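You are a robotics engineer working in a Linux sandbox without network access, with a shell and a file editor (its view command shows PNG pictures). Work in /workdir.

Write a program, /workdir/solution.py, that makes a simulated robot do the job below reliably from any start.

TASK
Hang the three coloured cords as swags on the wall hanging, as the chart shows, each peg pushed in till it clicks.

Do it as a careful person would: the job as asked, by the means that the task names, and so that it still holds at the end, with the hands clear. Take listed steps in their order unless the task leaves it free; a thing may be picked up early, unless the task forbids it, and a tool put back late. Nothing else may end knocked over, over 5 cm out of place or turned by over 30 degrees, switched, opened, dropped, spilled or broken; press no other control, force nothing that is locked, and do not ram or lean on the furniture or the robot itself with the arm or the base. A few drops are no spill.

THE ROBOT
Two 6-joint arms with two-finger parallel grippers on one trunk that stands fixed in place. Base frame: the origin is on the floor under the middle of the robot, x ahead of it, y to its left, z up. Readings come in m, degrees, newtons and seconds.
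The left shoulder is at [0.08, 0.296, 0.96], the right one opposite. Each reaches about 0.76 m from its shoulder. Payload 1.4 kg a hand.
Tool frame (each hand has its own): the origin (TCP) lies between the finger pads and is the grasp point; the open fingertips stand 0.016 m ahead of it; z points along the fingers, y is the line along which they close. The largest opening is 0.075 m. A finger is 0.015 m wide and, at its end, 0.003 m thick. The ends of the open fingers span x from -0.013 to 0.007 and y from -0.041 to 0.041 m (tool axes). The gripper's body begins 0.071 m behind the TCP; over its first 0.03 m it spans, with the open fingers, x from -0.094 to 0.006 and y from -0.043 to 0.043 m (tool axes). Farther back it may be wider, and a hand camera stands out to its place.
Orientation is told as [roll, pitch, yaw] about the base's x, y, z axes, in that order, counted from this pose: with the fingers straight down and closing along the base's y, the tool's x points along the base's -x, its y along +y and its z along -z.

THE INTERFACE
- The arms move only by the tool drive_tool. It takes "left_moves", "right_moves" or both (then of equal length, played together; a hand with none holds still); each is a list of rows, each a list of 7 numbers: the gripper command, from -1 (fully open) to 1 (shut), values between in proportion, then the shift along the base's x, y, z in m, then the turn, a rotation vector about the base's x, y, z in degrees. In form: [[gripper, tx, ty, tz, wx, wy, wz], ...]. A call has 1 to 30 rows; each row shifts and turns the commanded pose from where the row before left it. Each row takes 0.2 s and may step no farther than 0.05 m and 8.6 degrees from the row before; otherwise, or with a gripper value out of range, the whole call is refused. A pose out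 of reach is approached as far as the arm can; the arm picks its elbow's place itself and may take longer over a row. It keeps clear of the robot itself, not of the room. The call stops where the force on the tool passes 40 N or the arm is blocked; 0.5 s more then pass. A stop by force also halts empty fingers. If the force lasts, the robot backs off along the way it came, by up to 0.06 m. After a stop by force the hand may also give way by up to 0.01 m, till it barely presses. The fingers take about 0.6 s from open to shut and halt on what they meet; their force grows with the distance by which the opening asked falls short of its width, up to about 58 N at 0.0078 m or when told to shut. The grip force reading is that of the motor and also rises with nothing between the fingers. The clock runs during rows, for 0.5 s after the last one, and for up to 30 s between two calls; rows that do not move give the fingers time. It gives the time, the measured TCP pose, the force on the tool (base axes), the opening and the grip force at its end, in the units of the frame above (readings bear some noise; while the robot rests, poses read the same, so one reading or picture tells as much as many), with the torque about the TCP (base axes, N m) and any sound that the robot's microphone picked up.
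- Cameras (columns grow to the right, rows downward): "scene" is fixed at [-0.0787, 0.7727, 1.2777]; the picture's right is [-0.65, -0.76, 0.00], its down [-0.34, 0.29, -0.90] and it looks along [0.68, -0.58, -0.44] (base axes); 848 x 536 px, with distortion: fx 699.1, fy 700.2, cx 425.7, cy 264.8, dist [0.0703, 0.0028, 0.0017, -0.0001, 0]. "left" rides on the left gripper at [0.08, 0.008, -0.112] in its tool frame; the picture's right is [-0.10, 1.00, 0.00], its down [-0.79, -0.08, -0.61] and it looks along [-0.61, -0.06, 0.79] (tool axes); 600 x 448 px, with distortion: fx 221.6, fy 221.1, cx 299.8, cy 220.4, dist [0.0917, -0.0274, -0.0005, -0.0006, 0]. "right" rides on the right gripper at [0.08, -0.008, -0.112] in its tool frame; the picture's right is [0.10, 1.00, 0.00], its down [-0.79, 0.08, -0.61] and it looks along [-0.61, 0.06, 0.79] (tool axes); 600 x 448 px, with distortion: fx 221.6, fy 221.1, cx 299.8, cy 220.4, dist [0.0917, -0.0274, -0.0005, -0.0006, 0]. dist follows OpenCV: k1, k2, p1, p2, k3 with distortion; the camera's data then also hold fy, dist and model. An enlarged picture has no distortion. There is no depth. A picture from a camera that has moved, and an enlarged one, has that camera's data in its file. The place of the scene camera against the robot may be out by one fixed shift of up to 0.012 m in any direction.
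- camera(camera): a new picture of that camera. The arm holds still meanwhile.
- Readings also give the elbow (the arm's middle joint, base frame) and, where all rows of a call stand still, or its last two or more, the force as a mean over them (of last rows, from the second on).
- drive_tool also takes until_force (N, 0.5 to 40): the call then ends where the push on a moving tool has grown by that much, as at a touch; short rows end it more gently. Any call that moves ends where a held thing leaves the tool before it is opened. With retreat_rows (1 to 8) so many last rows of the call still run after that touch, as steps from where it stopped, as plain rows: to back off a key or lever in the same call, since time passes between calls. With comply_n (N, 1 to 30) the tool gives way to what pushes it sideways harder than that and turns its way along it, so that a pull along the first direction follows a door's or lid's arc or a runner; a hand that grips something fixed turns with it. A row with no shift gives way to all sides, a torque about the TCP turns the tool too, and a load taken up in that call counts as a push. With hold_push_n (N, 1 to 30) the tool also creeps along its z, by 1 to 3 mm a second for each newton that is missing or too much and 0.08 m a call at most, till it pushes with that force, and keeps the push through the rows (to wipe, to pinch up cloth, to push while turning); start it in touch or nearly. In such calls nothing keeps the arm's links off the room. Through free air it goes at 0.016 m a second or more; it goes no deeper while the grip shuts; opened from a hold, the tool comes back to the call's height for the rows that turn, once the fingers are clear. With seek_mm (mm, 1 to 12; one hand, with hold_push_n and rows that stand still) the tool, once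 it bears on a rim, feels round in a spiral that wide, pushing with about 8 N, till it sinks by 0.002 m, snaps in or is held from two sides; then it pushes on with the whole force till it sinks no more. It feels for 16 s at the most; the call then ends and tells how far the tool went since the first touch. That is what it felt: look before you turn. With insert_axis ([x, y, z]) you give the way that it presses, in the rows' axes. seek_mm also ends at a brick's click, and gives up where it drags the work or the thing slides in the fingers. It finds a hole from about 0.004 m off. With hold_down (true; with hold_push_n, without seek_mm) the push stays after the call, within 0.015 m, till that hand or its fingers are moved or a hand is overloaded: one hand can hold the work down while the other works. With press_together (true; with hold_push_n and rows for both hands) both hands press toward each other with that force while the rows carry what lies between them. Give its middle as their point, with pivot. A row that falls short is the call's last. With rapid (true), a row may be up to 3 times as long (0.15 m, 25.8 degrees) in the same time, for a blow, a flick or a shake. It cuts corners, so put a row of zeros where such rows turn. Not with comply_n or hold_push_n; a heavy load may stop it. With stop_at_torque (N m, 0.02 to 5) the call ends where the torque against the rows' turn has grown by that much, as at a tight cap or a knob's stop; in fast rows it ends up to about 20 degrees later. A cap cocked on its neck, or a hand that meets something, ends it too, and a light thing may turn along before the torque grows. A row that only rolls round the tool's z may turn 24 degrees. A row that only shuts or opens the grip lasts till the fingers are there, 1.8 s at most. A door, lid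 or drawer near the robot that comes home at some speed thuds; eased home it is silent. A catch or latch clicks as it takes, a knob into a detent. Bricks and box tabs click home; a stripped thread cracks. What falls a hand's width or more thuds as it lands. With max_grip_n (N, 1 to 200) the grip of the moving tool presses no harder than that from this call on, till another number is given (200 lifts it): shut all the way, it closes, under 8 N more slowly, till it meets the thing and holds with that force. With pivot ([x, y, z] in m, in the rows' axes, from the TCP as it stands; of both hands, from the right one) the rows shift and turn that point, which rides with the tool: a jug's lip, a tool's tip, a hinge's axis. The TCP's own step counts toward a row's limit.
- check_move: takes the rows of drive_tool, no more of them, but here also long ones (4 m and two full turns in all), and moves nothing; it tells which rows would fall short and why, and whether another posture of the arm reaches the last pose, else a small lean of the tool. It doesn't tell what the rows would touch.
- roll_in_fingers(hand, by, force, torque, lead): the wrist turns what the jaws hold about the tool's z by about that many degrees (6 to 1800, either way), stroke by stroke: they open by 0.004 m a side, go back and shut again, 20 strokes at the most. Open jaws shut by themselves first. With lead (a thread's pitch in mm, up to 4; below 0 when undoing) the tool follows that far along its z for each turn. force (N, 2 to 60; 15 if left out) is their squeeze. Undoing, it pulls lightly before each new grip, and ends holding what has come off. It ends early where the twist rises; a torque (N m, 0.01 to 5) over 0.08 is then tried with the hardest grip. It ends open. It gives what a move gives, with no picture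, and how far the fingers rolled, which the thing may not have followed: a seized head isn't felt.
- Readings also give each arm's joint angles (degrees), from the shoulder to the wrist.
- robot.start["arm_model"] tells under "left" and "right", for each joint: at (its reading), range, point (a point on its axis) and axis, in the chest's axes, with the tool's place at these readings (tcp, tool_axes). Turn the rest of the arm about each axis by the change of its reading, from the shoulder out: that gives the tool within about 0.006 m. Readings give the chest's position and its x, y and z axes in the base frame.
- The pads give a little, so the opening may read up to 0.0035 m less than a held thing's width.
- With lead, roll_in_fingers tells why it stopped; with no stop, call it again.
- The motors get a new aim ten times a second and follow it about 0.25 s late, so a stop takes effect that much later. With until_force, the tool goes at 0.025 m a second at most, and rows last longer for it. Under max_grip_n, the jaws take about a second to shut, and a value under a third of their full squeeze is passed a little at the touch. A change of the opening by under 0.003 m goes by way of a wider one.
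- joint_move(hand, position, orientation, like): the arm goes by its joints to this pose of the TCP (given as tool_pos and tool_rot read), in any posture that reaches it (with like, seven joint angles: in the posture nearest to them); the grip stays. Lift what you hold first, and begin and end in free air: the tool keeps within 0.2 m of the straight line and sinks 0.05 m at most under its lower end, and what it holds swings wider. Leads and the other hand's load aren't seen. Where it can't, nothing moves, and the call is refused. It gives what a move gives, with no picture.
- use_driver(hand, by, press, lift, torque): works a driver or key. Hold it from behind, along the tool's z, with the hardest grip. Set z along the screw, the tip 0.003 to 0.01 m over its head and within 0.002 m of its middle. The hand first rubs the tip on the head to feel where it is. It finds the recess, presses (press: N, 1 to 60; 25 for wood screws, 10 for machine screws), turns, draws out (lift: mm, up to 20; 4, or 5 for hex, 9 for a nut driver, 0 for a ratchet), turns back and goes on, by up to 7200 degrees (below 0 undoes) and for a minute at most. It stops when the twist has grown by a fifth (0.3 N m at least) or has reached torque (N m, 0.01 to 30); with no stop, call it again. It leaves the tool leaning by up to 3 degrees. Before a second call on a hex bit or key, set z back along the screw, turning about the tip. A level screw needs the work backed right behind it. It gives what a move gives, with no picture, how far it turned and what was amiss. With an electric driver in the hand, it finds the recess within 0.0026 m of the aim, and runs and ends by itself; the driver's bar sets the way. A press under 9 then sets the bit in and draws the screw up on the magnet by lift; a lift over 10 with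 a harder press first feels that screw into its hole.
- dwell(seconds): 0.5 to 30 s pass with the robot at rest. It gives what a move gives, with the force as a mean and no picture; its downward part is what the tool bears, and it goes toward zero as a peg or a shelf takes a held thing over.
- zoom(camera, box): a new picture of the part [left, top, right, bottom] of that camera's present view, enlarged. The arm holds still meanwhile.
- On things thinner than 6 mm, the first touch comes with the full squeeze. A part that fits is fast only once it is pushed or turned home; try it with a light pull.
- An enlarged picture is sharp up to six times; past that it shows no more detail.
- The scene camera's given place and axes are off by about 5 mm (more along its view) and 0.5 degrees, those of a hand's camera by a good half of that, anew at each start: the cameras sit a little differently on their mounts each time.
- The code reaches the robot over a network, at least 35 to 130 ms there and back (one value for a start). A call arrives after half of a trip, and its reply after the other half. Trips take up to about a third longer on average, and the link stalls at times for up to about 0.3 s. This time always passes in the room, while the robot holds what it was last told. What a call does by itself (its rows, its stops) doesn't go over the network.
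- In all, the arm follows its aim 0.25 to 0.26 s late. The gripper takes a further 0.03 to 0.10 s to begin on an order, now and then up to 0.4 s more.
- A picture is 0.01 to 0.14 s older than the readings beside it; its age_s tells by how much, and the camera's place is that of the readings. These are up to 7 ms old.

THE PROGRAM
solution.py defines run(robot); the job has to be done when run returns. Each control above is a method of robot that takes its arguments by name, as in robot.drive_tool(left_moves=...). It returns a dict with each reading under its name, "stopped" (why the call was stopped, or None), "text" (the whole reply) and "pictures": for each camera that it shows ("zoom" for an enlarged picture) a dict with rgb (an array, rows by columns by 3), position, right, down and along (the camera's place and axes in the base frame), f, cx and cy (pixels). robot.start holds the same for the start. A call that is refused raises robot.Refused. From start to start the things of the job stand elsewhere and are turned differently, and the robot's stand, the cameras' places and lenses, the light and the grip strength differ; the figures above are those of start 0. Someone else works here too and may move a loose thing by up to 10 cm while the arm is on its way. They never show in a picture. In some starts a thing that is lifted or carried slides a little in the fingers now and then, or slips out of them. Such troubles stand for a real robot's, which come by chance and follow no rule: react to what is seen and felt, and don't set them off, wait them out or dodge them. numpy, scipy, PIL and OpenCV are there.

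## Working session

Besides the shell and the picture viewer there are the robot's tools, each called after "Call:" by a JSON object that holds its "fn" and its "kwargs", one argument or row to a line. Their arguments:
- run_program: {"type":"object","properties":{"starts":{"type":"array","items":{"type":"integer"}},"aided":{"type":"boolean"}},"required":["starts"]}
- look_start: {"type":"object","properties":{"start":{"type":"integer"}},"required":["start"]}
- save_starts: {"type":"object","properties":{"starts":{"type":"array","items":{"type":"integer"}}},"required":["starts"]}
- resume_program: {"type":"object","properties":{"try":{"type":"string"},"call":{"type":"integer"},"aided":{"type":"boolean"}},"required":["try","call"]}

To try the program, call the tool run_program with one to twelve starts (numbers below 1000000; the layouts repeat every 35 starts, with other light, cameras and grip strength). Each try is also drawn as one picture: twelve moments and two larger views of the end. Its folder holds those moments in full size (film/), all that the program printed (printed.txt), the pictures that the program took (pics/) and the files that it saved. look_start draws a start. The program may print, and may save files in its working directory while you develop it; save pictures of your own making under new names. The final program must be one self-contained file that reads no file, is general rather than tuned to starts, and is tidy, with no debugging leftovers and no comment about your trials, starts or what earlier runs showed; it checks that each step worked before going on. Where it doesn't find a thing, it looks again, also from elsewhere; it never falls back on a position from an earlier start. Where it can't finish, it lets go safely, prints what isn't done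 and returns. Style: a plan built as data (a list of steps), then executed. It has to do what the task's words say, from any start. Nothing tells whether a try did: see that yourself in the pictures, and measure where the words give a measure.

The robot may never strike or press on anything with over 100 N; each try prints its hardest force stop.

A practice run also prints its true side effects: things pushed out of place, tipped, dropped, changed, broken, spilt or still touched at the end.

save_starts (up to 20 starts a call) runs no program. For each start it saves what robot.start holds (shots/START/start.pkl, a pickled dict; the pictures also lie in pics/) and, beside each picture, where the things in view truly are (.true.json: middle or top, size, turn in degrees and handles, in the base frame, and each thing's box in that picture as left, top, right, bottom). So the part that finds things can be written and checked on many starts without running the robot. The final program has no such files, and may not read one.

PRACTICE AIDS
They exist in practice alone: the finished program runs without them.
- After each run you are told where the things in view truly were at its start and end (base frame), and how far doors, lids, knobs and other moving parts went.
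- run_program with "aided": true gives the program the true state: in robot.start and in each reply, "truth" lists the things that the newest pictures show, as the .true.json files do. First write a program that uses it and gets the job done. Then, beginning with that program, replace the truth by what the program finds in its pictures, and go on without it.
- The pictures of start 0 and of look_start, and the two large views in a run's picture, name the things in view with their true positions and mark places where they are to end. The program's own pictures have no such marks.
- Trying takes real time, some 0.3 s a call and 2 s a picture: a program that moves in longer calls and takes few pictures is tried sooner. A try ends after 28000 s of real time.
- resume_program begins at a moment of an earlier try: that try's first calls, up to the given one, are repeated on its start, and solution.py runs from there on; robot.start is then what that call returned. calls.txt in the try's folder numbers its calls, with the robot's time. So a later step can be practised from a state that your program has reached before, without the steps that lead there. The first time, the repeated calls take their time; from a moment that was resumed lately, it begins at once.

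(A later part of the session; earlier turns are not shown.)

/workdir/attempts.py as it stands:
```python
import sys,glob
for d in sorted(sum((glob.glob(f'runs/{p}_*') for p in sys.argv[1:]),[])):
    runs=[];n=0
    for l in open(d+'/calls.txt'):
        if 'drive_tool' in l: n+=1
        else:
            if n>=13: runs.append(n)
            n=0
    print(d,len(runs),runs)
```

Call:
{"fn": "run_program", "kwargs": {
  "starts": [762,754,810],
  "aided": true
}}

```text
start 762: the program ran to its end; ended at 401 s after 284 calls; force stops 0; side effects: none; picture: runs/054_start762/film.png
truly, at the start (base frame, m): orange swag cord middle [0.435, 0.485, 0.725]; orange cord peg middle [0.493, 0.543, 0.73], turned -76.0 degrees; orange cord peg middle [0.514, 0.462, 0.73], turned -76.0 degrees; green swag cord middle [0.655, -0.023, 0.725]; green cord peg middle [0.718, 0.029, 0.73], turned -82.0 degrees; green cord peg middle [0.73, -0.054, 0.73], turned -82.0 degrees; yellow swag cord middle [0.428, -0.182, 0.724]; yellow cord peg middle [0.528, -0.134, 0.73], turned -102.0 degrees; yellow cord peg middle [0.5, -0.267, 0.73], turned -102.0 degrees; brown kit mailer left front ear middle [0.423, -0.516, 0.721], turned to -0.0 degrees (shut 90.0, open 0.0); brown kit mailer left inner wall middle [0.505, -0.443, 0.721], turned to 0.0 degrees (shut 90.0, open 0.0); brown kit mailer left wall top middle [0.505, -0.475, 0.721], turned to 0.0 degrees (shut 90.0, open 0.0); brown kit mailer left outer wall middle [0.505, -0.507, 0.721], turned to -0.0 degrees (shut 90.0, open 0.0); brown kit mailer front wall middle [0.422, -0.63, 0.721], turned to 0.0 degrees (shut 90.0, open 0.0); bead tin middle [0.585, -0.36, 0.73], turned -90.0 degrees; brown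 kit mailer middle [0.505, -0.63, 0.721], turned -90.0 degrees
truly, at the end (base frame, m): orange swag cord middle [0.444, 0.25, 0.812]; orange cord peg middle [0.507, 0.314, 0.825], turned -90.0 degrees; orange cord peg middle [0.507, 0.182, 0.825], turned -90.0 degrees; green swag cord middle [0.444, 0.07, 0.811]; green cord peg middle [0.507, 0.138, 0.825], turned -89.0 degrees; green cord peg middle [0.507, 0.006, 0.825], turned -90.0 degrees; yellow swag cord middle [0.435, 0.162, 0.811]; yellow cord peg middle [0.507, 0.27, 0.825], turned -90.0 degrees; yellow cord peg middle [0.507, 0.05, 0.825], turned -90.0 degrees; brown kit mailer left front ear middle [0.423, -0.516, 0.721], turned to -0.0 degrees (shut 90.0, open 0.0); brown kit mailer front wall middle [0.422, -0.63, 0.721], turned to 0.0 degrees (shut 90.0, open 0.0); brown kit mailer left wall top middle [0.505, -0.475, 0.721], turned to 0.0 degrees (shut 90.0, open 0.0); brown kit mailer left outer wall middle [0.505, -0.507, 0.721], turned to -0.0 degrees (shut 90.0, open 0.0); brown kit mailer left inner wall middle [0.505, -0.443, 0.721], turned to 0.0 degrees (shut 90.0, open 0.0); brown kit mailer middle [0.505, -0.63, 0.721], turned -90.0 degrees; brown kit mailer right front ear middle [0.423, -0.744, 0.721], turned to -0.0 degrees (shut 90.0, open 0.0)
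truly, parts that move: brown kit mailer left front ear turns from 90 (shut) to 0 (open) degrees: -0 at the start, -0 to -0 on the way, -0 at the end; brown kit mailer left inner wall turns from 90 (shut) to 0 (open) degrees: 0 at the start, 0 to 0 on the way, 0 at the end; brown kit mailer left wall top turns from 90 (shut) to 0 (open) degrees: 0 at the start, 0 to 0 on the way, 0 at the end; brown kit mailer left outer wall turns from 90 (shut) to 0 (open) degrees: -0 at the start, -0 to -0 on the way, -0 at the end; brown kit mailer front wall turns from 90 (shut) to 0 (open) degrees: 0 at the start, 0 to 0 on the way, 0 at the end; brown kit mailer right front ear turns from 90 (shut) to 0 (open) degrees: -0 at the start, -0 to -0 on the way, -0 at the end; brown kit mailer left back ear turns from 90 (shut) to 0 (open) degrees: 0 at the start, 0 to 0 on the way, 0 at the end; brown kit mailer left lid wing turns from 90 (shut) to 0 (open) degrees: 0 at the start, 0 to 0 on the way, 0 at the end
All three swags hang, and every peg has clicked.

start 754: the program ran to its end; ended at 385 s after 268 calls; force stops 0; side effects: none; picture: runs/054_start754/film.png
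truly, at the start (base frame, m): orange swag cord middle [0.343, 0.448, 0.725]; orange cord peg middle [0.405, 0.501, 0.73], turned -81.0 degrees; orange cord peg middle [0.419, 0.418, 0.73], turned -81.0 degrees; green swag cord middle [0.539, -0.102, 0.725]; green cord peg middle [0.619, -0.105, 0.73], turned -122.0 degrees; green cord peg middle [0.575, -0.176, 0.73], turned -122.0 degrees; yellow swag cord middle [0.416, -0.172, 0.724]; yellow cord peg middle [0.496, -0.095, 0.73], turned -84.0 degrees; yellow cord peg middle [0.511, -0.231, 0.73], turned -84.0 degrees; brown kit mailer left front ear middle [0.373, -0.466, 0.721], turned to -0.0 degrees (shut 90.0, open 0.0); brown kit mailer left wall top middle [0.455, -0.425, 0.721], turned to 0.0 degrees (shut 90.0, open 0.0); brown kit mailer left inner wall middle [0.455, -0.393, 0.721], turned to 0.0 degrees (shut 90.0, open 0.0); brown kit mailer left outer wall middle [0.455, -0.457, 0.721], turned to -0.0 degrees (shut 90.0, open 0.0); brown kit mailer front wall middle [0.372, -0.58, 0.721], turned to 0.0 degrees (shut 90.0, open 0.0); brown kit mailer middle [0.455, -0.58, 0.721], turned -90.0 degrees; brown kit mailer left back ear middle [0.537, -0.466, 0.721], turned to 0.0 degrees (shut 90.0, open 0.0)
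truly, at the end (base frame, m): orange swag cord middle [0.395, 0.296, 0.811]; orange cord peg middle [0.457, 0.364, 0.825], turned -90.0 degrees; orange cord peg middle [0.457, 0.232, 0.825], turned -90.0 degrees; green swag cord middle [0.395, 0.122, 0.812]; green cord peg middle [0.457, 0.188, 0.825], turned -90.0 degrees; green cord peg middle [0.457, 0.056, 0.825], turned -90.0 degrees; yellow swag cord middle [0.385, 0.212, 0.812]; yellow cord peg middle [0.457, 0.32, 0.825], turned -90.0 degrees; yellow cord peg middle [0.457, 0.1, 0.825], turned -91.0 degrees; brown kit mailer left front ear middle [0.373, -0.466, 0.721], turned to -0.0 degrees (shut 90.0, open 0.0); brown kit mailer front wall middle [0.372, -0.58, 0.721], turned to 0.0 degrees (shut 90.0, open 0.0); brown kit mailer left outer wall middle [0.455, -0.457, 0.721], turned to -0.0 degrees (shut 90.0, open 0.0); brown kit mailer left wall top middle [0.455, -0.425, 0.721], turned to 0.0 degrees (shut 90.0, open 0.0); brown kit mailer middle [0.455, -0.58, 0.721], turned -90.0 degrees; brown kit mailer left inner wall middle [0.455, -0.393, 0.721], turned to 0.0 degrees (shut 90.0, open 0.0); brown kit mailer right front ear middle [0.373, -0.694, 0.721], turned to -0.0 degrees (shut 90.0, open 0.0)
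truly, parts that move: brown kit mailer left front ear turns from 90 (shut) to 0 (open) degrees: -0 at the start, -0 to -0 on the way, -0 at the end; brown kit mailer left wall top turns from 90 (shut) to 0 (open) degrees: 0 at the start, 0 to 0 on the way, 0 at the end; brown kit mailer left inner wall turns from 90 (shut) to 0 (open) degrees: 0 at the start, 0 to 0 on the way, 0 at the end; brown kit mailer left outer wall turns from 90 (shut) to 0 (open) degrees: -0 at the start, -0 to -0 on the way, -0 at the end; brown kit mailer front wall turns from 90 (shut) to 0 (open) degrees: 0 at the start, 0 to 0 on the way, 0 at the end; brown kit mailer left back ear turns from 90 (shut) to 0 (open) degrees: 0 at the start, 0 to 0 on the way, 0 at the end; brown kit mailer right front ear turns from 90 (shut) to 0 (open) degrees: -0 at the start, -0 to -0 on the way, -0 at the end; brown kit mailer left lid wing turns from 90 (shut) to 0 (open) degrees: 0 at the start, 0 to 0 on the way, 0 at the end
All three swags hang, and every peg has clicked.

start 810: the program ran to its end; ended at 1169 s after 776 calls; force stops 0; side effects: none; picture: runs/054_start810/film.png
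truly, at the start (base frame, m): orange swag cord middle [0.362, 0.387, 0.725]; orange cord peg middle [0.444, 0.381, 0.73], turned -125.0 degrees; orange cord peg middle [0.395, 0.312, 0.73], turned -125.0 degrees; green swag cord middle [0.57, -0.127, 0.735]; green cord peg middle [0.629, -0.118, 0.73], turned -128.0 degrees; green cord peg middle [0.577, -0.184, 0.73], turned -128.0 degrees; yellow swag cord middle [0.418, -0.323, 0.724]; yellow cord peg middle [0.471, -0.225, 0.73], turned -66.0 degrees; yellow cord peg middle [0.526, -0.349, 0.73], turned -66.0 degrees; brown kit mailer left front ear middle [0.373, -0.616, 0.721], turned to -0.0 degrees (shut 90.0, open 0.0); brown kit mailer left inner wall middle [0.455, -0.543, 0.721], turned to 0.0 degrees (shut 90.0, open 0.0); brown kit mailer left wall top middle [0.455, -0.575, 0.721], turned to 0.0 degrees (shut 90.0, open 0.0); brown kit mailer left outer wall middle [0.455, -0.607, 0.721], turned to -0.0 degrees (shut 90.0, open 0.0); bead tin middle [0.535, -0.46, 0.73], turned -90.0 degrees; brown kit mailer front wall middle [0.372, -0.73, 0.721], turned to 0.0 degrees (shut 90.0, open 0.0); brown kit mailer left back ear middle [0.537, -0.616, 0.721], turned to 0.0 degrees (shut 90.0, open 0.0)
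truly, at the end (base frame, m): orange swag cord middle [0.395, 0.148, 0.809]; orange cord peg middle [0.456, 0.214, 0.825], turned -90.0 degrees; orange cord peg middle [0.457, 0.082, 0.825], turned -90.0 degrees; yellow swag cord middle [0.386, 0.059, 0.807]; yellow cord peg middle [0.457, 0.17, 0.825], turned -91.0 degrees; yellow cord peg middle [0.456, -0.05, 0.825], turned -90.0 degrees; brown kit mailer left front ear middle [0.373, -0.616, 0.721], turned to -0.0 degrees (shut 90.0, open 0.0); brown kit mailer left inner wall middle [0.455, -0.543, 0.721], turned to 0.0 degrees (shut 90.0, open 0.0); brown kit mailer left wall top middle [0.455, -0.575, 0.721], turned to 0.0 degrees (shut 90.0, open 0.0); brown kit mailer left outer wall middle [0.455, -0.607, 0.721], turned to -0.0 degrees (shut 90.0, open 0.0); bead tin middle [0.535, -0.46, 0.73], turned -90.0 degrees; brown kit mailer front wall middle [0.372, -0.73, 0.721], turned to 0.0 degrees (shut 90.0, open 0.0); brown kit mailer left back ear middle [0.537, -0.616, 0.721], turned to 0.0 degrees (shut 90.0, open 0.0)
truly, parts that move: brown kit mailer left front ear turns from 90 (shut) to 0 (open) degrees: -0 at the start, -0 to -0 on the way, -0 at the end; brown kit mailer left inner wall turns from 90 (shut) to 0 (open) degrees: 0 at the start, 0 to 0 on the way, 0 at the end; brown kit mailer left wall top turns from 90 (shut) to 0 (open) degrees: 0 at the start, 0 to 0 on the way, 0 at the end; brown kit mailer left outer wall turns from 90 (shut) to 0 (open) degrees: -0 at the start, -0 to -0 on the way, -0 at the end; brown kit mailer front wall turns from 90 (shut) to 0 (open) degrees: 0 at the start, 0 to 0 on the way, 0 at the end; brown kit mailer left back ear turns from 90 (shut) to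 0 (open) degrees: 0 at the start, 0 to 0 on the way, 0 at the end; brown kit mailer left lid wing turns from 90 (shut) to 0 (open) degrees: 0 at the start, 0 to 0 on the way, 0 at the end
hang the first end of the green cord: the hole is not to be seen
hang the second end of the yellow cord: the hole is not to be seen
hang the second end of the yellow cord: no loose yellow peg is to be seen
hang the second end of the yellow cord: no loose yellow peg is to be seen
All three swags hang, and every peg has clicked.
```

```bash
cd /workdir && cp safe_053.py solution.py; ls -d runs/054*; python3 attempts.py 054; ls runs/054_start762
```

```text
runs/054_start754
runs/054_start762
runs/054_start810
runs/054_start754 7 [17, 18, 18, 13, 17, 17, 19]
runs/054_start762 6 [18, 20, 20, 20, 18, 19]
runs/054_start810 22 [19, 17, 17, 22, 13, 17, 22, 18, 18, 16, 19, 17, 18, 18, 22, 13, 17, 23, 13, 17, 14, 19]
calls.txt
film
film.png
log.txt
pics
printed.txt
solution.py
state_159.pkl
state_20.pkl
state_200.pkl
state_240.pkl
state_275.pkl
state_62.pkl
state_98.pkl
views
```

```bash
cd /workdir && cmp solution.py safe_053.py && echo restored; grep -n "=====\|PRINT\|calibrated" runs/054_start810/log.txt; sed -n '/first end of the orange/,/first end of the green/p' runs/054_start810/log.txt | grep -v "likely\| peg (" | cut -c1-260 | head -60
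```

```text
restored
12:calibrated left True [0.0, 0.1, -0.0, -3.5, 0.7, 0.1] ([484.8, 60.7, 820.6], [0.4, 0.0]) t 14.4 20
21:calibrated right True [-0.2, 0.7, 0.1, -1.3, 1.5, 1.8] ([476.8, 56.4, 822.6], [-0.4, 0.0]) t 30.1 40
23:===== hang the first end of the orange cord 20
40:===== hang the second end of the orange cord 60
68:===== hang the first end of the green cord 115
161:   !! PRINT 336 hang the first end of the green cord: the hole is not to be seen
178:===== hang the second end of the green cord 380
212:===== hang the first end of the yellow cord 446
229:===== hang the second end of the yellow cord 486
303:   !! PRINT 652 hang the second end of the yellow cord: the hole is not to be seen
315:   !! PRINT 685 hang the second end of the yellow cord: no loose yellow peg is to be seen
326:   !! PRINT 714 hang the second end of the yellow cord: no loose yellow peg is to be seen
354:   !! PRINT 776 All three swags hang, and every peg has clicked.
===== hang the first end of the orange cord 20
   25 37s way 0.04 left 1 [-24.1, 320.9, -94.2] -36 40
   29 46s landed [1.5, 1.8, 2.5] [-0.3, 0.2, 0.5]
   32 49s grip miss [-0.5, 1.8, 0.4] [1.0, -0.3, 0.3]
35 held ([461.8, 382.4, 752.9], [-35.5, -0.3]) moved [0.3, 0.5, 0.2] [-0.4, -0.1, 0.1] q 0.71 orange truth o [17.8, 0.4, -4.1] -35.0 90
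41 held ([437.7, 211.4, 805.6], [-0.3, -0.5]) moved [-0.3, -0.2, -0.7] [0.2, 0.2, 0.0] q 0.64 orange truth o [16.7, -2.6, -4.4] 0.0 90
   42 70s likeness (1.0, 1.0)
   42 70s hole [-0.0, 0.3, -1.8]
   52 82s feed [-9.6, -0.1, 0.7] [-6.6, -0.1, 0.1] [-3.0, -0.3, 0.7] [0.2, 0.3, -0.0] [3.2, -0.1, -0.9] [4.1, -0.2, -0.8] [4.4, 0.0, -0.8] [4.6, 0.2, -0.8]
   52 82s room 0.0071
   !! 56 drive_tool ['heard: snap']
   58 93s push 3 6.1  5 10.2  7 15.5  9 21.5 * 11 21.9 * relaxed [19.1, -0.5, 0.9]
===== hang the second end of the orange cord 60
   63 98s way 0.01 left 4 [-87.1, 52.8, -92.8] -59 40
   67 105s landed [0.4, 0.8, 0.5] [0.1, 0.2, 0.8]
   68 105s grip miss [-1.7, 1.1, 1.9] [0.1, 0.2, 0.8]
71 held ([397.9, 110.4, 751.8], [-57.7, -1.3]) moved [1.1, 1.3, 0.1] [0.9, 1.0, 1.2] q 0.71 orange truth o [17.9, -3.6, -4.2] -59.0 89
75 held ([437.5, 81.4, 805.7], [-1.0, -0.2]) moved [0.3, -0.2, -0.6] [-0.1, -0.1, -0.4] q 0.58 orange truth o [15.5, -5.6, -3.3] -1.0 90
   76 115s likeness (1.0, 1.0)
   76 115s hole [-0.0, -1.7, -0.8]
79 held ([438.1, 77.8, 809.0], [-0.6, -0.4]) moved [0.1, -0.1, -0.6] [0.1, 0.1, 0.1] q 0.59 orange truth o [14.1, -6.2, -3.0] 0.0 90
   80 118s likeness (1.0, 1.0)
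   80 118s hole [-0.0, -1.3, 0.3]
   89 130s feed [-8.7, 0.5, 0.5] [-5.8, -0.2, 0.8] [-3.5, 1.7, 0.8] [-0.1, 0.4, 0.9] [2.8, -0.0, -1.5] [3.1, 0.1, -1.5] [3.3, 0.1, -1.8]
   89 130s room 0.009
   93 135s push 3 3.7  5 4.1  7 4.8  relaxed [0.6, -0.5, -3.1]
   94 137s pull 3 [-17.1, 6.3, -13.8]
98 held ([442.2, 75.9, 808.1], [-0.5, 0.2]) moved [0.2, 0.0, -0.6] [-0.2, 0.0, -0.2] q 0.62 orange truth o [14.2, -6.1, -2.9] 0.0 91
   99 141s likeness (1.0, 1.0)
   99 141s hole [-0.0, 0.7, -0.5]
   107 151s feed [-8.9, 1.3, -0.2] [-6.7, -0.4, -1.2] [-2.3, -0.6, 0.0] [0.8, 0.6, 0.3] [1.8, 0.7, 0.4] [2.4, 1.2, 0.4]
   107 151s room 0.0091
   !! 111 drive_tool ['heard: snap']
   113 161s push 3 3.5  5 7.0  7 12.5  9 18.4 * 11 19.0 * relaxed [15.7, 0.3, 1.3]
-- finish the orange cord 115
-- choose holes for the green cord 115
===== hang the first end of the green cord 115
```

```bash
cd /workdir && sed -n '68,305p' runs/054_start810/log.txt | grep -v "likely\| peg (\|room " | cut -c1-250 | sed 's/truth . //'
```

```text
===== hang the first end of the green cord 115
   122 172s way inf left 5 [163.1, -179.0, -106.3] -37 40
   122 172s shift right 8 [111.9, -245.9, -105.0] -37 [130.0, -260.0, -105.0] 0 [0.0, 0.0, 0.0] 20 35
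   126 184s landed [1.5, -0.5, 4.2] [-0.9, 0.1, 0.7]
   129 186s grip miss [2.2, 0.7, 3.5] [0.2, 0.5, 4.0]
   140 201s way 0.26 right 8 [132.1, -264.8, -103.9] -12 40
   144 208s landed [1.2, -0.4, 2.1] [0.5, -0.1, -0.1]
   147 211s grip miss [2.2, 1.1, 1.6] [-0.1, -0.5, 0.5]
150 held ([602.8, -212.6, 742.7], [-13.1, 0.3]) moved [-0.5, -0.9, 0.5] [-0.2, -1.0, 2.2] q 0.82 green [10.8, -7.6, -11.3] -13.0 90
156 held ([437.0, -96.6, 807.4], [-0.1, -0.4]) moved [-0.7, 0.3, 0.1] [0.2, 0.4, 0.2] q 0.78 green [12.0, -4.6, -9.6] 0.0 90
   157 233s likeness (1.0, 1.0)
   157 233s hole [-0.0, -1.5, -7.3]
   167 245s feed [-6.7, 0.3, 0.3] [-4.9, -1.0, -1.0] [-1.3, 0.1, -0.7] [1.7, -0.4, 1.4] [3.5, -0.9, 0.5] [5.0, -0.7, -0.2] [6.1, -0.6, -0.5] [7.0, -0.6, -0.6]
   175 260s push 3 11.7  5 13.3  7 15.0  9 16.7  11 16.9  13 17.4  15 18.2  relaxed [13.2, 1.0, -0.6]
180 held ([465.5, -97.2, 816.3], [-0.4, -0.1]) moved [0.6, -0.3, 1.3] [0.4, -0.5, 0.0] q 0.74 green [12.5, -3.2, -8.7] 0.0 90
   188 281s push 3 15.2  5 16.0  7 16.4  9 16.8  11 17.2  13 17.7  15 18.2  relaxed [14.4, -2.1, -0.5]
194 held ([466.6, -99.0, 816.7], [1.4, -0.9]) moved [0.5, -0.6, 0.8] [0.1, 0.6, 1.8] q 0.81 green [12.6, -4.0, -8.3] 2.0 90
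   202 303s push 3 15.8  5 16.5  7 16.9  9 17.3  11 17.7  13 18.2  15 18.6  relaxed [15.3, -1.5, -0.7]
   203 305s pull 3 [13.7, 1.8, 0.2]
   204 306s pull 3 [13.5, 1.9, 0.3]
   205 308s pull 5 [13.0, 1.8, 0.3]
   206 309s pull 5 [12.8, 1.9, 0.4]
   207 310s pull 7 [11.8, 2.4, -0.5]
   208 313s pull 9 [-2.1, 1.9, -5.1]
212 held ([441.0, -98.8, 800.4], [-0.5, -0.2]) moved [0.2, 0.5, -0.3] [0.1, 0.0, 0.0] q 0.75 green [13.0, -4.8, -8.6] 0.0 91
   213 318s likeness (1.0, 1.0)
   213 318s hole [0.0, -0.6, 1.2]
   222 330s feed [-7.9, 0.4, 0.4] [-5.3, -0.8, -0.9] [-2.3, -0.3, 0.3] [1.1, 0.4, 0.3] [2.7, 0.1, -0.8] [3.8, -0.2, -0.8] [5.5, -0.0, -0.7]
   230 345s push 3 7.4  5 10.3  7 12.4  9 14.6  11 15.1  13 15.3  15 15.8  relaxed [12.5, 0.1, -0.6]
236 held ([467.2, -98.9, 817.1], [0.7, -0.8]) moved [-0.1, -0.7, 1.0] [0.1, 0.5, 0.6] q 0.75 green [13.2, -4.9, -7.9] 1.0 91
   244 367s push 3 13.2  5 13.8  7 14.3  9 14.5  11 14.8  13 15.5  15 16.0  relaxed [12.1, 0.6, -0.1]
248 held ([467.3, -97.7, 818.5], [-2.3, 0.4]) moved [0.3, -0.5, 1.6] [-0.6, -0.9, -2.3] q 0.82 green [13.3, -4.7, -6.5] -2.0 91
   256 387s push 3 13.9  5 14.2  7 14.6  9 15.0  11 15.5  13 15.7  15 16.0  relaxed [13.7, -1.4, -1.0]
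   257 388s pull 3 [11.6, 2.2, 1.3]
   258 389s pull 3 [11.1, 2.2, 1.5]
   259 391s pull 5 [10.7, 2.3, 1.4]
   260 392s pull 5 [10.6, 2.3, 1.4]
   261 394s pull 7 [9.4, 2.8, 1.0]
   262 396s pull 9 [1.5, 2.8, 0.1]
   263 398s pull 9 [-34.0, -6.6, -37.0]
267 held ([443.8, -98.3, 800.6], [0.2, -0.3]) moved [0.2, 0.0, 0.4] [-0.1, -0.1, 0.5] q 0.73 green [12.8, -5.3, -6.4] 1.0 90
   268 403s likeness (0.8, 0.28)
   268 403s hole None
270 held ([443.9, -98.4, 792.3], [-0.1, 0.1]) moved [0.0, 0.2, 0.1] [0.1, -0.1, 0.0] q 0.76 green [12.9, -4.4, -5.7] 0.0 91
   271 405s likeness (1.0, 0.94)
   271 405s hole [0.0, 1.1, 3.2]
   278 414s feed [-8.3, -0.8, -2.0] [-4.5, -0.8, 0.2] [-3.1, 0.1, 0.3] [-2.4, 0.5, -1.8] [-0.8, -1.0, -3.1]
   286 430s push 3 2.4  5 4.5  7 8.0  9 10.4  11 12.4  13 13.2  15 13.4  relaxed [10.3, -0.4, -3.5]
290 held ([468.3, -99.9, 819.1], [0.7, -0.3]) moved [0.2, -0.6, 0.5] [-0.1, -0.4, 1.4] q 0.73 green [13.3, -4.9, -5.9] 2.0 90
   298 450s push 3 11.1  5 11.6  7 11.8  9 12.0  11 12.8  13 13.1  15 13.3  relaxed [10.4, -0.2, -0.3]
302 held ([468.3, -99.4, 819.9], [-2.1, 0.1]) moved [0.0, -0.6, 1.2] [0.2, -0.1, -1.5] q 0.67 green [13.3, -5.4, -5.1] -1.0 91
   310 470s push 3 11.4  5 11.6  7 12.1  9 12.4  11 12.7  13 12.9  15 13.1  relaxed [10.8, -0.5, -0.2]
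   311 472s pull 3 [9.3, 0.8, -2.0]
   312 473s pull 3 [8.9, 0.8, -1.8]
   313 475s pull 5 [8.3, 0.9, -2.1]
   314 476s pull 5 [7.0, 0.7, -1.6]
   315 477s pull 7 [2.7, 1.2, -2.4]
   316 480s pull 9 [-22.0, -2.8, -30.5]
319 held ([447.1, -98.2, 803.6], [-0.3, -0.2]) moved [0.3, 0.3, 0.2] [-0.1, -0.2, 0.1] q 0.72 green [13.1, -5.2, -4.4] 1.0 90
   320 483s likeness (0.79, 0.34)
   320 483s hole None
323 held ([447.1, -98.2, 794.6], [-0.2, -0.2]) moved [0.3, 0.3, 0.4] [-0.0, -0.1, 0.1] q 0.74 green [13.1, -5.2, -4.4] 1.0 90
   324 486s likeness (0.81, 0.0)
   324 486s hole None
327 held ([447.7, -89.6, 798.4], [-0.0, -0.3]) moved [0.2, 0.0, 0.2] [0.1, 0.1, 0.0] q 0.65 green [12.7, -3.6, -3.6] 1.0 90
   328 489s likeness (0.8, 0.19)
   328 489s hole None
331 held ([446.5, -107.1, 796.7], [-0.5, -0.3]) moved [0.3, 0.2, -0.2] [0.1, 0.0, -0.0] q 0.69 green [12.5, -5.1, -4.3] 0.0 90
   332 492s likeness (0.75, 0.19)
   332 492s hole None
335 held ([446.4, -98.3, 802.7], [-0.0, -0.4]) moved [0.1, 0.4, 0.5] [-0.0, -0.1, 0.2] q 0.71 green [12.4, -3.3, -4.3] 1.0 90
   336 495s likeness (0.78, 0.31)
   336 495s hole None
   !! PRINT 336 hang the first end of the green cord: the hole is not to be seen
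   345 507s way 0.04 left 5 [-106.2, -112.5, -102.2] -71 40
   350 520s landed [0.3, 2.5, 1.6] [-0.5, 0.4, -0.1]
   352 521s grip miss [-2.2, 1.2, -0.8] [-1.0, -0.3, 1.1]
355 held ([374.2, -57.4, 754.0], [-70.2, 0.7]) moved [0.0, 1.3, 0.2] [-0.2, -0.8, 1.5] q 0.78 green [15.2, -6.4, -2.0] -70.0 90
361 held ([437.6, 35.9, 805.6], [-1.1, 0.1]) moved [0.3, -0.1, -0.3] [0.1, -0.2, -0.6] q 0.62 green [14.6, -5.1, -1.4] -1.0 90
   362 540s likeness (1.0, 1.0)
   362 540s hole [0.0, -1.8, 0.5]
   372 553s feed [-8.3, -0.4, 1.7] [-4.5, 0.3, 0.2] [-3.2, 0.8, 0.6] [0.2, 0.8, 0.7] [2.5, 0.8, 0.3] [5.1, 0.7, 0.3] [5.8, 0.8, 0.3] [8.3, 1.0, 0.7]
   !! 376 drive_tool ['heard: snap']
   378 563s push 3 10.6  5 14.2  7 15.8  9 21.3 * 11 21.8 * relaxed [17.7, -0.6, 0.9]
===== hang the second end of the green cord 380
   383 568s way 0.67 left 8 [-103.7, -94.9, -90.5] -94 31
   387 576s landed [-0.6, 0.6, 2.7] [-1.0, 0.1, 0.6]
   389 577s grip miss [8.5, -3.2, 1.2] [-0.7, 0.4, 0.9]
   391 582s landed [1.4, -0.2, 3.2] [0.4, -0.8, 1.1]
   394 584s grip miss [4.9, -6.0, 2.0] [-0.3, -0.5, 0.6]
   396 588s landed [1.1, 1.3, 2.5] [0.1, 0.3, 0.5]
   399 590s grip miss [9.0, -6.5, 1.9] [-1.0, 1.9, 3.3]
402 held ([402.9, -19.4, 755.8], [-86.8, -3.0]) moved [4.2, -0.5, 2.4] [-20.8, 4.9, -8.7] q 0.79 green [17.9, -6.4, -1.2] -88.0 87
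406 held ([437.0, -95.1, 805.8], [-1.1, 0.3]) moved [-0.3, -0.0, -0.5] [0.0, 0.6, -0.7] q 0.76 green [12.0, -5.1, 0.8] -1.0 91
   407 602s likeness (1.0, 1.0)
   407 602s hole [-0.0, -1.7, 3.4]
410 held ([438.1, -98.5, 813.7], [-0.7, 0.3]) moved [0.1, 0.2, -0.8] [-0.0, 0.0, -0.1] q 0.81 green [11.1, -5.5, 1.7] 0.0 91
   411 604s likeness (1.0, 1.0)
   411 604s hole [-0.0, -0.8, -0.0]
   420 616s feed [-8.0, 1.8, 1.6] [-4.0, -0.8, 3.3] [-1.4, 0.1, 0.3] [1.0, -0.7, 0.5] [1.9, -0.4, -0.6] [1.9, -0.5, -0.6] [2.1, -0.8, -1.4]
   424 621s push 3 3.1  5 3.5  7 4.3  relaxed [-0.4, 0.3, -3.0]
   425 623s pull 3 [-20.3, 2.5, -12.9]
429 held ([439.4, -99.5, 810.7], [-0.5, 0.1]) moved [0.2, 0.5, -0.5] [0.2, 0.1, 0.1] q 0.78 green [10.4, -6.5, 1.7] 0.0 91
   430 627s likeness (1.0, 1.0)
   430 627s hole [-0.0, -0.3, -0.4]
   438 637s feed [-8.5, 1.0, 2.9] [-4.6, -0.9, 2.7] [-1.9, 0.8, 1.1] [0.9, 0.9, 0.4] [1.3, 1.2, 0.3] [1.7, 1.3, 0.3]
   !! 442 drive_tool ['heard: snap']
   444 648s push 3 3.3  5 11.3  7 14.3  9 18.8 * 11 20.1 * relaxed [15.4, 1.9, 1.5]
-- finish the green cord 446
-- choose holes for the yellow cord 446
===== hang the first end of the yellow cord 446
   451 658s way 0.39 right 7 [60.3, -413.0, -103.8] 24 40
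   455 667s landed [0.0, 1.2, 2.4] [-0.8, -0.1, 0.9]
   458 669s grip miss [-0.2, -1.4, 1.6] [-2.5, 0.0, 4.0]
461 held ([537.6, -355.9, 745.4], [23.5, -0.1]) moved [0.9, -0.7, 0.1] [-0.1, -0.2, 0.0] q 0.78 yellow [9.6, -2.9, -10.6] 24.0 90
468 held ([437.8, -52.0, 807.7], [0.3, -0.1]) moved [-1.2, 0.5, 0.1] [0.2, 0.4, 0.4] q 0.76 yellow [12.8, -4.0, -9.3] 1.0 90
   469 694s likeness (1.0, 1.0)
   469 694s hole [0.0, -1.2, -7.1]
   478 706s feed [-6.4, -0.5, -0.1] [-3.9, -0.3, 0.9] [-0.9, -0.3, 0.2] [1.7, -0.6, 0.4] [4.2, -1.1, -0.5] [6.0, -0.7, -0.4] [6.8, -0.8, -0.6]
   !! 482 drive_tool ['heard: snap']
   484 716s push 3 9.8  5 13.3  7 15.4  9 19.5 * 11 20.3 * relaxed [17.3, -0.7, -0.6]
===== hang the second end of the yellow cord 486
   489 721s way 0.15 right 2 [-116.5, -3.4, -102.0] 34 40
   493 728s landed [2.2, 1.3, 1.8] [0.8, 0.1, -0.3]
   496 730s grip miss [3.6, -0.9, 1.4] [-1.7, -1.7, 4.7]
499 held ([359.8, 50.5, 747.2], [33.2, -0.8]) moved [-1.1, 0.8, -0.2] [0.3, -0.2, -0.1] q 0.7 yellow [10.8, 2.5, -7.8] 34.0 89
503 held ([439.5, 172.7, 808.2], [-0.2, 0.1]) moved [-0.2, 0.3, -0.3] [0.1, 0.0, 0.3] q 0.8 yellow [15.5, -1.3, -6.8] 0.0 91
   504 740s likeness (1.0, 1.0)
   504 740s hole [0.0, 1.9, -4.7]
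   513 751s feed [-7.8, -1.1, -1.9] [-4.6, 1.4, 1.7] [-1.2, 0.4, 2.2] [1.1, 1.2, 0.5] [4.3, 0.4, 0.2] [5.5, -0.6, -0.2] [7.3, -0.8, -0.1]
   521 766s push 3 9.9  5 15.3  7 17.6  9 19.3  11 20.2  13 21.3  15 22.1  relaxed [15.0, -0.4, 0.1]
527 held ([468.0, 168.2, 818.7], [1.2, 0.3]) moved [-0.5, -0.5, 0.7] [0.1, -0.2, 1.7] q 0.8 yellow [15.0, -0.8, -6.3] 1.0 91
   535 788s push 3 16.7  5 17.5  7 19.0  9 19.9  11 20.9  13 21.7  15 22.4  relaxed [14.7, 0.1, -0.6]
541 held ([469.4, 167.8, 819.0], [1.3, -1.1]) moved [1.1, -0.5, 0.5] [0.1, 0.2, 0.6] q 0.81 yellow [15.4, -2.2, -6.0] 1.0 90
   549 810s push 3 17.8  5 18.8  7 19.9  9 20.8  11 21.4  13 22.4  15 23.5  relaxed [16.2, 0.1, 0.3]
   550 812s pull 3 [13.5, 2.3, 0.0]
   551 813s pull 3 [13.2, 2.2, -0.1]
   552 814s pull 5 [11.9, 3.0, -0.3]
   553 816s pull 5 [11.6, 3.1, -0.4]
   554 817s pull 7 [9.9, 3.5, -1.3]
   555 820s pull 9 [-40.6, 4.5, -33.6]
559 held ([442.9, 174.0, 802.8], [-0.5, -0.6]) moved [0.8, 0.4, -0.3] [0.0, -0.1, -0.3] q 0.81 yellow [16.9, -2.0, -6.2] -1.0 90
   560 825s likeness (1.0, 1.0)
   560 825s hole [0.0, -1.2, 1.1]
   570 838s feed [-8.6, -1.1, -2.7] [-4.7, 1.7, 1.5] [-1.6, 1.3, 1.9] [1.4, 0.2, 0.9] [3.8, -0.1, -0.7] [5.0, 0.2, -0.3] [6.3, -0.2, -0.6] [6.8, -0.3, -0.6]
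   578 853s push 3 9.9  5 13.2  7 15.3  9 18.2  11 19.4  13 20.2  15 21.0  relaxed [15.2, 0.3, -0.1]
584 held ([471.4, 167.7, 819.6], [-0.2, -0.9]) moved [-0.4, -0.0, 0.3] [-0.2, 0.2, -0.7] q 0.7 yellow [16.4, -2.3, -5.4] -1.0 90
   592 875s push 3 15.8  5 16.7  7 17.7  9 18.7  11 19.4  13 19.9  15 20.5  relaxed [14.6, -0.4, -0.3]
598 held ([471.6, 166.6, 820.2], [-0.6, 0.1]) moved [0.4, -0.4, 1.3] [-0.3, -0.9, -0.4] q 0.79 yellow [16.6, -3.4, -4.8] 0.0 91
   606 897s push 3 16.4  5 17.2  7 18.1  9 18.7  11 19.2  13 20.1  15 20.9  relaxed [15.1, -0.4, -0.2]
   607 898s pull 3 [11.5, 2.3, 0.1]
   608 900s pull 3 [11.3, 2.5, 0.3]
   609 901s pull 5 [10.5, 3.2, 0.0]
   610 902s pull 5 [10.4, 3.3, 0.1]
   611 904s pull 7 [8.8, 4.0, -0.2]
   612 906s pull 9 [-32.5, 8.1, -28.1]
616 held ([442.5, 174.4, 802.4], [1.3, -1.1]) moved [-2.8, 0.9, -1.0] [0.6, 1.1, 1.2] q 0.41 yellow [13.5, -1.6, -4.6] 0.0 90
616 held ([442.6, 174.0, 801.6], [-0.1, -3.3]) moved [-2.7, 0.2, -1.6] [2.0, 2.7, -0.8] q 0.31 yellow [13.6, -2.0, -5.4] 0.0 90
   617 911s likeness (0.95, 0.19)
   617 911s hole None
620 held ([449.1, 176.1, 796.1], [-1.4, 0.1]) moved [3.6, 0.1, 1.1] [-0.5, -1.1, -1.0] q 0.49 yellow [15.1, -1.9, -3.9] -1.0 91
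   621 914s likeness (1.0, 0.97)
   621 914s hole [0.0, 0.2, 2.5]
   629 925s feed [-8.2, -1.0, -3.4] [-4.6, -0.2, -1.0] [-2.0, 1.7, 1.6] [-1.6, 1.8, 1.1] [-1.2, 2.2, 0.1] [-0.9, 2.2, -1.2]
   633 930s push 3 -0.5  5 0.3  7 1.2  relaxed [-3.1, 3.8, -2.0]
636 held ([443.9, 173.2, 806.8], [-0.5, -1.6]) moved [-0.8, -0.0, -0.7] [-0.2, 1.0, -0.7] q 0.38 yellow [12.9, -0.8, -5.2] 0.0 90
636 held ([443.0, 173.3, 806.3], [-0.3, -2.3]) moved [-1.8, -0.1, -1.2] [-0.2, 1.7, -0.7] q 0.39 yellow [12.0, -0.7, -5.7] 0.0 90
   637 933s likeness (0.89, 0.16)
   637 933s hole None
639 held ([445.8, 175.9, 799.2], [-0.7, 0.5]) moved [0.9, 0.5, 0.7] [0.1, -1.0, 0.3] q 0.49 yellow [13.8, -1.1, -3.8] -1.0 91
   640 935s likeness (0.77, 0.31)
   640 935s hole None
643 held ([437.9, 183.3, 802.8], [-0.6, 1.8]) moved [-6.8, 0.0, -1.3] [0.2, -2.0, 0.4] q 0.35 yellow [6.9, -0.7, -5.2] 0.0 91
643 held ([437.4, 182.9, 802.2], [-1.9, 0.2]) moved [-7.3, -0.6, -1.8] [0.7, -0.9, -1.3] q 0.32 yellow [6.4, -1.1, -5.8] 0.0 91
   644 938s likeness (0.98, 0.41)
   644 938s hole None
647 held ([450.2, 167.5, 798.0], [0.6, -2.5]) moved [6.3, 0.9, 0.6] [0.1, 2.4, 0.4] q 0.39 yellow [15.2, -2.5, -4.0] 2.0 88
647 held ([449.6, 167.3, 797.6], [-0.1, -3.4]) moved [5.7, 0.6, 0.3] [0.1, 3.0, -0.6] q 0.38 yellow [14.6, -2.7, -4.4] 2.0 88
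   648 941s likeness (0.82, 0.06)
   648 941s hole None
651 held ([445.4, 173.5, 805.4], [-0.4, -1.3]) moved [1.0, 0.3, -0.1] [-0.2, 0.8, -0.4] q 0.38 yellow [13.4, -0.5, -4.6] 0.0 90
651 held ([445.6, 173.6, 805.5], [-0.1, -1.4]) moved [1.3, 0.4, -0.1] [-0.4, 1.0, -0.2] q 0.39 yellow [13.6, -0.4, -4.5] 0.0 90
   652 944s likeness (0.9, 0.06)
   652 944s hole None
   !! PRINT 652 hang the second end of the yellow cord: the hole is not to be seen
   654 949s short [27.8, 41.8, 40.5] [58.8, 41.6, 99.3, 4.6, 123.0, 51.3] [58.7, 43.5, 101.9, 11.6, 121.9, 49.9] [3.9, 3.5, 4.5]
```

```bash
cd /workdir && wc -l src/*.py && grep -n "class Arm" src/*.py
```

```text
   18 src/a_head.py
   97 src/b_geom.py
  117 src/c_view.py
  220 src/d_peg.py
  150 src/e_stand.py
   26 src/f_fingers.py
  248 src/g_arm.py
  267 src/h_bench.py
  712 src/i_job.py
 1855 total
src/g_arm.py:66:class Arm:
```

```bash
cd /workdir && grep -n "room \|fingers" runs/054_start810/log.txt | awk '{printf "%s %s %s %s %s %s| ", $1,$2,$4,$5,$6,$7}'; echo; cat src/f_fingers.py; cat src/g_arm.py; sed -n 73,92p src/i_job.py
```

```text
11:11 fingers -0.6, 2.3] 0.78 | 20:20 fingers -1.0, -7.0] 0.72 | 37: 52 room 0.0071  | 56: 89 room 0.009  | 63: 107 room 0.0091  | 92: 167 room 0.0021  | 95: 180 room 0.0049  | 98: 194 room 0.0057  | 110: 222 room 0.0058  | 113: 236 room 0.0065  | 116: 248 room 0.007  | 132: 278 room 0.0073  | 135: 290 room 0.0073  | 138: 302 room 0.0076  | 175: 372 room 0.0079  | 200: 420 room 0.0015  | 207: 438 room 0.0014  | 226: 478 room 0.0054  | 242: 513 room 0.0019  | 245: 527 room 0.0051  | 248: 541 room 0.0061  | 260: 570 room 0.0069  | 263: 584 room 0.007  | 266: 598 room 0.0075  | 282: 629 room 0.0079  | 342: 759 room 0.014  | 
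# ---------------------------------------------------------------- the fingers in their own camera

# The outline of a finger's end in tool axes, with y counted outward from its pad.
FINGER_OUTLINE = 1e-3 * np.array([(-17.5, 0, 2.5), (-5, 0, 15.5), (6.5, 0, 16.5), (7.5, 0.5, 16.5),
                                  (7.5, 3, 16.5), (5, 8.4, -7)])


def fit_fingers(view, tool, width):
    """Where the picture puts the tool, and the share of the fingers' outline that was found."""
    dots = [(a + (b - a) * t, unit(b - a)) for a, b in zip(FINGER_OUTLINE, FINGER_OUTLINE[1:])
            for t in np.linspace(0.1, 0.9, 3 + int(length(b - a) / 0.0015))]
    points, tangents = (np.array(column) for column in zip(*dots))
    points = points + [0, width / 2, 0]
    points, tangents = (np.concatenate([a, a * [1, -1, 1]]) for a in (points, tangents))
    along = view.project(tool.world(points + 1e-4 * tangents)) - view.project(tool.world(points))
    sight = axes_along(tool.p - view.camera.p)

    def found(shifts, slack):
        uv = view.project(tool.world(points) + shifts[:, None])
        return np.mean(1 / (1 + (view.gap_to_edge(uv, np.broadcast_to(along, uv.shape)) / slack) ** 2), axis=1)

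    shifts = 1e-3 * np.mgrid[-12:12.1:3, -11:11.1:0.7, -11:11.1:0.7].reshape(3, -1).T @ sight.T
    doubt = spread(sight, (0.005,) * 3, sight, (0.4 * DEG, 0.01 * DEG, 0.01 * DEG))
    tool = settle_on_edges(view, tool.shifted(shifts[np.argmax(found(shifts, 3))]), tool, doubt,
                           lambda _: (points, tangents), (5, 4, 3, 3))
    return tool, float(found(np.zeros((1, 3)), 2)[0])
# ---------------------------------------------------------------- arms

FINGERS_DOWN = np.diag([-1.0, 1.0, -1.0])
FULL_OPENING, OPEN, NARROW, AJAR = 0.075, 0.042, 0.034, 0.031
SHOULDER_BEAM = ((-0.15, -0.405, 0.81), (0.16, 0.405, 0.865))

# Balls (x, y, z, radius in tool axes) that cover the half-open fingers, the gripper, the wrist and the camera.
HAND_BALLS = 1e-3 * np.array(
    [(x, side * y, z, r) for side in (1, -1) for x, y, z, r in (
        (0, 23, 8, 7), (-12, 26, -20, 13), (-14, 32, -52, 18),
        (-50, 28, -58, 18), (-20, 26, -85, 24), (-72, 26, -85, 24), (-86, 35, -79, 13))]
    + [(-44, 0, -125, 33), (-44, 0, -175, 50), (30, 0, -135, 15), (89, 0, -123, 22)])


class Setback(Exception):
    """A step did not work out."""


def hand_axes(yaw, pitch):
    """The tool's axes with its camera behind it and its fingers leaning forward by `pitch`."""
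    return turn(yaw * UP) @ turn([0, -pitch, 0]) @ FINGERS_DOWN


class Chain:
    """The kinematics of one arm."""

    def __init__(self, model, chest):
        self.moving = [i for i, axis in enumerate(model["axis"]) if length(axis) > 0.5]
        self.rest = np.radians(model["at"])[self.moving]
        self.low, self.high = np.radians(model["range"])[self.moving].T
        self.points = chest.world(model["point"])[self.moving]
        self.axes = unit(np.array(model["axis"])[self.moving] @ chest.R.T)
        self.tool = chest @ Pose(model["tcp"], squared_up(np.transpose(model["tool_axes"])))
        self.span = length(np.diff(self.points[1:4], axis=0)).sum()

    def state(self, joints):
        """The tool's pose, the Jacobian and a point on each joint."""
        R, t, points, axes = np.eye(3), np.zeros(3), [], []
        for point, axis, angle in zip(self.points, self.axes, joints - self.rest):
            points.append(R @ point + t)
            axes.append(R @ axis)
            spin = cv2.Rodrigues(axis * angle)[0]
            R, t = R @ spin, t + R @ (point - spin @ point)
        pose = Pose(t, R) @ self.tool
        return pose, np.hstack([np.cross(axes, pose.p - points), axes]).T, np.array(points)

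    def pose(self, joints):
        return self.state(joints)[0]

    def solve(self, pose, seed=None, spare=0.0):
        """Joint angles for the pose, or None. `spare` is reach that has to be left over."""
        if seed is None:
            seed = np.array([0, 35, 85, 40, 90, 0]) * DEG
            seed[0] = self.axes[0, 2] * heading(pose.world([-0.044, 0, -0.166]) - self.points[0])
        joints, room = seed, 8 * spare
        for _ in range(40):
            now, jacobian, points = self.state(joints)
            miss = now.step_to(pose)
            if np.abs(miss).max() < 2e-5:
                return joints if length(points[3] - points[1]) < self.span - spare else None
            step = np.linalg.solve(jacobian.T @ jacobian + 1e-5 * np.eye(6), jacobian.T @ miss)
            joints = np.clip(joints + step * min(1, 0.5 / np.abs(step).max()), self.low + room, self.high - room)
        return None


class Arm:
    """One arm with its gripper and camera.

    `joints` and `aim` are read and commanded joint angles; adding `bias` gives the true ones.
    """
    STIFFNESS = np.array([80.0, 80, 80, 11, 11, 11])

    def __init__(self, robot, side):
        start = robot.start
        self.robot, self.side = robot, side
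        self.outward = 1 if side == "left" else -1
        self.chain = Chain(start["arm_model"][side], Pose(start["chest position"], np.transpose(start["chest axes"])))
        self.bias = np.zeros(6)
        self.clicks = self.bumps = 0
        self.calibrated = False
        self.held = None
        self._read(start)
        self.aim = self.joints.copy()
        self.opening = self.width
        self.lens = View(start["pictures"][side])
        self.given_mount = self.chain.pose(self.joints).inverse() @ self.lens.camera
        self.mount = self.given_mount

    @property
    def pose(self):
        return self.chain.pose(self.joints + self.bias)

    def _read(self, reply):
        self.joints = np.radians(reply[self.side + "_joint angles"])[self.chain.moving]
        axes = Rotation.from_euler("xyz", reply[self.side + "_tool_rot"], degrees=True).as_matrix() @ FINGERS_DOWN
        self._read_pose(Pose(reply[self.side + "_tool_pos"], axes))
        self.width = reply[self.side + "_gripper_width"]
        self.force = np.array(reply[self.side + "_force"])
        heard = " ".join(line for line in reply["text"].lower().splitlines() if line.startswith("heard"))
        self.clicks += "snap" in heard or "click" in heard

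    def _read_pose(self, pose):
        finer = self.chain.solve(pose, self.joints)
        if finer is not None and np.abs(finer - self.joints).max() < 3 * DEG:
            self.joints = finer

    def joints_for(self, pose, seed=None):
        true = self.chain.solve(pose, self.joints + self.bias if seed is None else seed + self.bias)
        if true is None:
            true = self.chain.solve(pose)
        if true is None:
            raise Setback(f"the {self.side} arm cannot reach {np.round(pose.p, 2)}")
        return true - self.bias

    def strain(self, *poses, spare=0.006, girth=0.05):
        """How near the poses bring the wrist to its limits (0 to 1), or None if one cannot be taken.

        The hand has to stay clear of the trunk and the other shoulder, and `girth` from its upper arm's axis.
        """
        worst = 0.0
        for pose in poses:
            if length(pose.world([-0.044, 0, -0.166]) - self.chain.points[1]) > self.chain.span + 0.1:
                return None
            joints = self.chain.solve(pose, spare=spare)
            if joints is None:
                return None
            as_read, _, (foot, shoulder, elbow, *_) = self.chain.state(joints - self.bias)
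            own = np.r_[np.linspace(foot, shoulder, 3), np.linspace(shoulder, elbow, 8)]
            balls = as_read.world(HAND_BALLS[:, :3])
            gaps = (length(balls[:, None] - own).min(1) - girth, gap_to_box(balls, SHOULDER_BEAM) - 0.015,
                    length(balls[:, :2] - foot[:2] * [1, -1]) - 0.12)
            if (np.array(gaps) < HAND_BALLS[:, 3]).any():
                return None
            share = np.abs(2 * joints - self.chain.high - self.chain.low) / (self.chain.high - self.chain.low)
            worst = max(worst, share[4:].max())
        return worst

    def reaches(self, *poses, spare=0.006):
        return self.strain(*poses, spare=spare) is not None

    def bearing(self, point):
        return heading(point - self.chain.points[0])

    def stance(self, bearing, height=0.1, pitch=40 * DEG):
        """A pose high above the table, close to the shoulder."""
        return Pose(Pose.level(self.chain.points[0], bearing).world([0.29, 0, height]), hand_axes(bearing, pitch))

    def drawn_in(self, pose):
        """The nearest pose of that height in easy reach, toward or away from the shoulder and turned if need be."""
        inward = -turn(self.bearing(pose.p) * UP)[:, 0]
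        askew = wrapped(self.bearing(pose.p) + np.pi / 2 - heading(pose.R[:, 1]))
        for share, by in product((0, 0.3, 0.6), sorted(np.arange(-0.12, 0.3, 0.02), key=abs)):
            easier = Pose(pose.p + by * inward, turn(share * askew * UP) @ pose.R)
            if self.reaches(easier, spare=0.012):
                return easier
        raise Setback(f"the {self.side} arm finds no way past {np.round(pose.p, 2)}")

    def send(self, aims, **options):
        """Plays joint aims, one a row. Returns why the robot stopped early, or None."""
        rows, last = [], self.chain.pose(self.aim)
        grip = float(np.clip(1 - 2 * self.opening / FULL_OPENING, -1, 1))
        for aim in aims:
            pose = self.chain.pose(aim)
            step = last.step_to(pose)
            parts = int(max(length(step[:3]) / 0.049, length(step[3:]) / (8.4 * DEG))) + 1
            rows += [[grip, *(step[:3] / parts).tolist(), *(step[3:] / parts / DEG).tolist()]] * parts
            last = pose
        for first in range(0, len(rows), 30):
            reply = self.robot.drive_tool(**{self.side + "_moves": rows[first:first + 30]}, **options)
            self._read(reply)
            if reply["stopped"] or "out of reach" in reply["text"]:
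                self.aim = self.joints.copy()
                return reply["stopped"]
        self.aim = np.array(aims[-1])
        return None

    def play(self, aims, **options):
        stopped = self.send(aims, **options)
        if stopped:
            self.bumps += "force" in stopped
            raise Setback(stopped)

    def plan_glide(self, poses, speed=0.2):
        """Joint aims, one a row, along straight lines through the poses."""
        way = [self.chain.pose(self.aim + self.bias), *poses]
        steps = [a.step_to(b) for a, b in zip(way, way[1:])]
        rows = np.array([max(length(s[:3]), 0.29 * length(s[3:])) / (0.2 * speed) for s in steps]) + 1e-6
        ends = np.cumsum(rows)
        aims = [self.aim]
        for at in np.linspace(0, ends[-1], int(np.ceil(ends[-1])) + 1)[1:]:
            leg = min(int(np.searchsorted(ends, at)), len(steps) - 1)
            aims.append(self.joints_for(way[leg].nudged(steps[leg] * (1 - (ends[leg] - at) / rows[leg])), aims[-1]))
            if np.abs(aims[-1] - aims[-2]).max() > 45 * DEG:
                raise Setback(f"the {self.side} arm cannot follow that way")
        return aims[1:]

    def glide(self, *poses, speed=0.2, easing=2, **options):
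        """Goes through the poses, easing in and out over so many rows. An arm that is held up backs off."""
        aims = self.plan_glide(poses, speed)
        aims = np.array([self.aim] * (easing - 1) + aims + aims[-1:] * easing)
        self.play([aims[i:i + easing].mean(0) for i in range(len(aims) - easing + 1)], **options)
        if length(self.pose.p - poses[-1].p) > 0.025:
            note("short", self.pose.p - poses[-1].p, np.degrees(self.joints) / 1000, np.degrees(self.aim) / 1000, self.force / 1000)
            self.send([self.joints.copy(), *aims[np.argmin(length(aims - self.joints))::-1][:12]])
            raise Setback(f"the {self.side} arm fell short of {np.round(poses[-1].p, 2)}")

    def land(self, pose, speed=0.1):
        """Comes down to a pose at the table, slowly at the end, where something may touch."""
        near = pose.shifted(0.012 * UP)
        self.glide(near.shifted(max(0, self.pose.p[2] - near.p[2]) * UP), near, speed=speed)
        self.glide(pose, speed=0.015)

    def nudge(self, shift):
        aim = self.joints_for(self.chain.pose(self.aim + self.bias).shifted(shift))
        self.play([(self.aim + aim) / 2, aim, aim])

    def settle(self, pose, rounds=2):
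        """Works against the joints' friction till the tool is in place."""
        for _ in range(rounds):
            if length(pose.p - self.pose.p) > 0.0015:
                self.nudge(0.6 * np.clip(pose.p - self.pose.p, -0.006, 0.006))

    def press(self, pose, point, force, wiggle=0.0):
        """Aims the soft joints so that a point of the tool, held at that pose, pushes with just that force.

        A wiggle is a torque that circles round the push, which frees a pin that binds.
        """
        goal = self.joints_for(pose)
        yielding = self.chain.state(goal + self.bias)[1] / self.STIFFNESS
        aim = goal + np.r_[force, np.cross(pose.R @ point, force)] @ yielding
        _, left, up = wiggle * axes_along(force).T @ yielding[3:]
        circle = [aim + left, aim + up, aim - left, aim - up, aim + left] if wiggle else []
        return self.send([*np.linspace(self.aim, aim, 4)[1:], *circle, aim])

    def set_opening(self, opening):
        self.opening = opening
        self.send([self.aim])

    def look(self, at, zoom):
        """An enlarged picture of the hand's camera, as near as may be around that place."""
        self.lens.camera = self.pose @ self.mount
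        half = self.lens.size / 2 / zoom
        middle = np.clip(self.lens.project(at), half, self.lens.size - half)
        box = np.rint(np.r_[middle - half, middle + half]).astype(int).tolist()
        view = View(self.robot.zoom(camera=self.side, box=box)["pictures"]["zoom"])
        self._read_pose(Pose(view.camera.p, view.camera.R) @ self.given_mount.inverse())
        view.camera = self.pose @ self.mount
        return view
class Job:
    """The steps of the work. Each raises Setback where it finds that it has not worked."""
    HOME = PEG.TIP - PEG.SHOULDER
    # Pushes in newtons: those that click a peg home, and those that leave it loose, short of the catch.
    FIRM, LIGHT = (3, 5, 7, 9, 11, 13, 15), (3, 4.5, 4.5, 4.5)
    # The pull in newtons at which a cord counts as caught.
    SNAG = 14

    def __init__(self, robot):
        self.bench = Bench(robot)
        self.staged = {cord: cord for cord in CHART}
        self.clicked = set()
        self.moved = None
        self.tried = Counter()
        self.hole_efforts, self.tail_efforts = {}, {}

    # ---- choosing

    def workers(self):
        return [arm for arm in self.bench.arms.values() if arm.calibrated]
```

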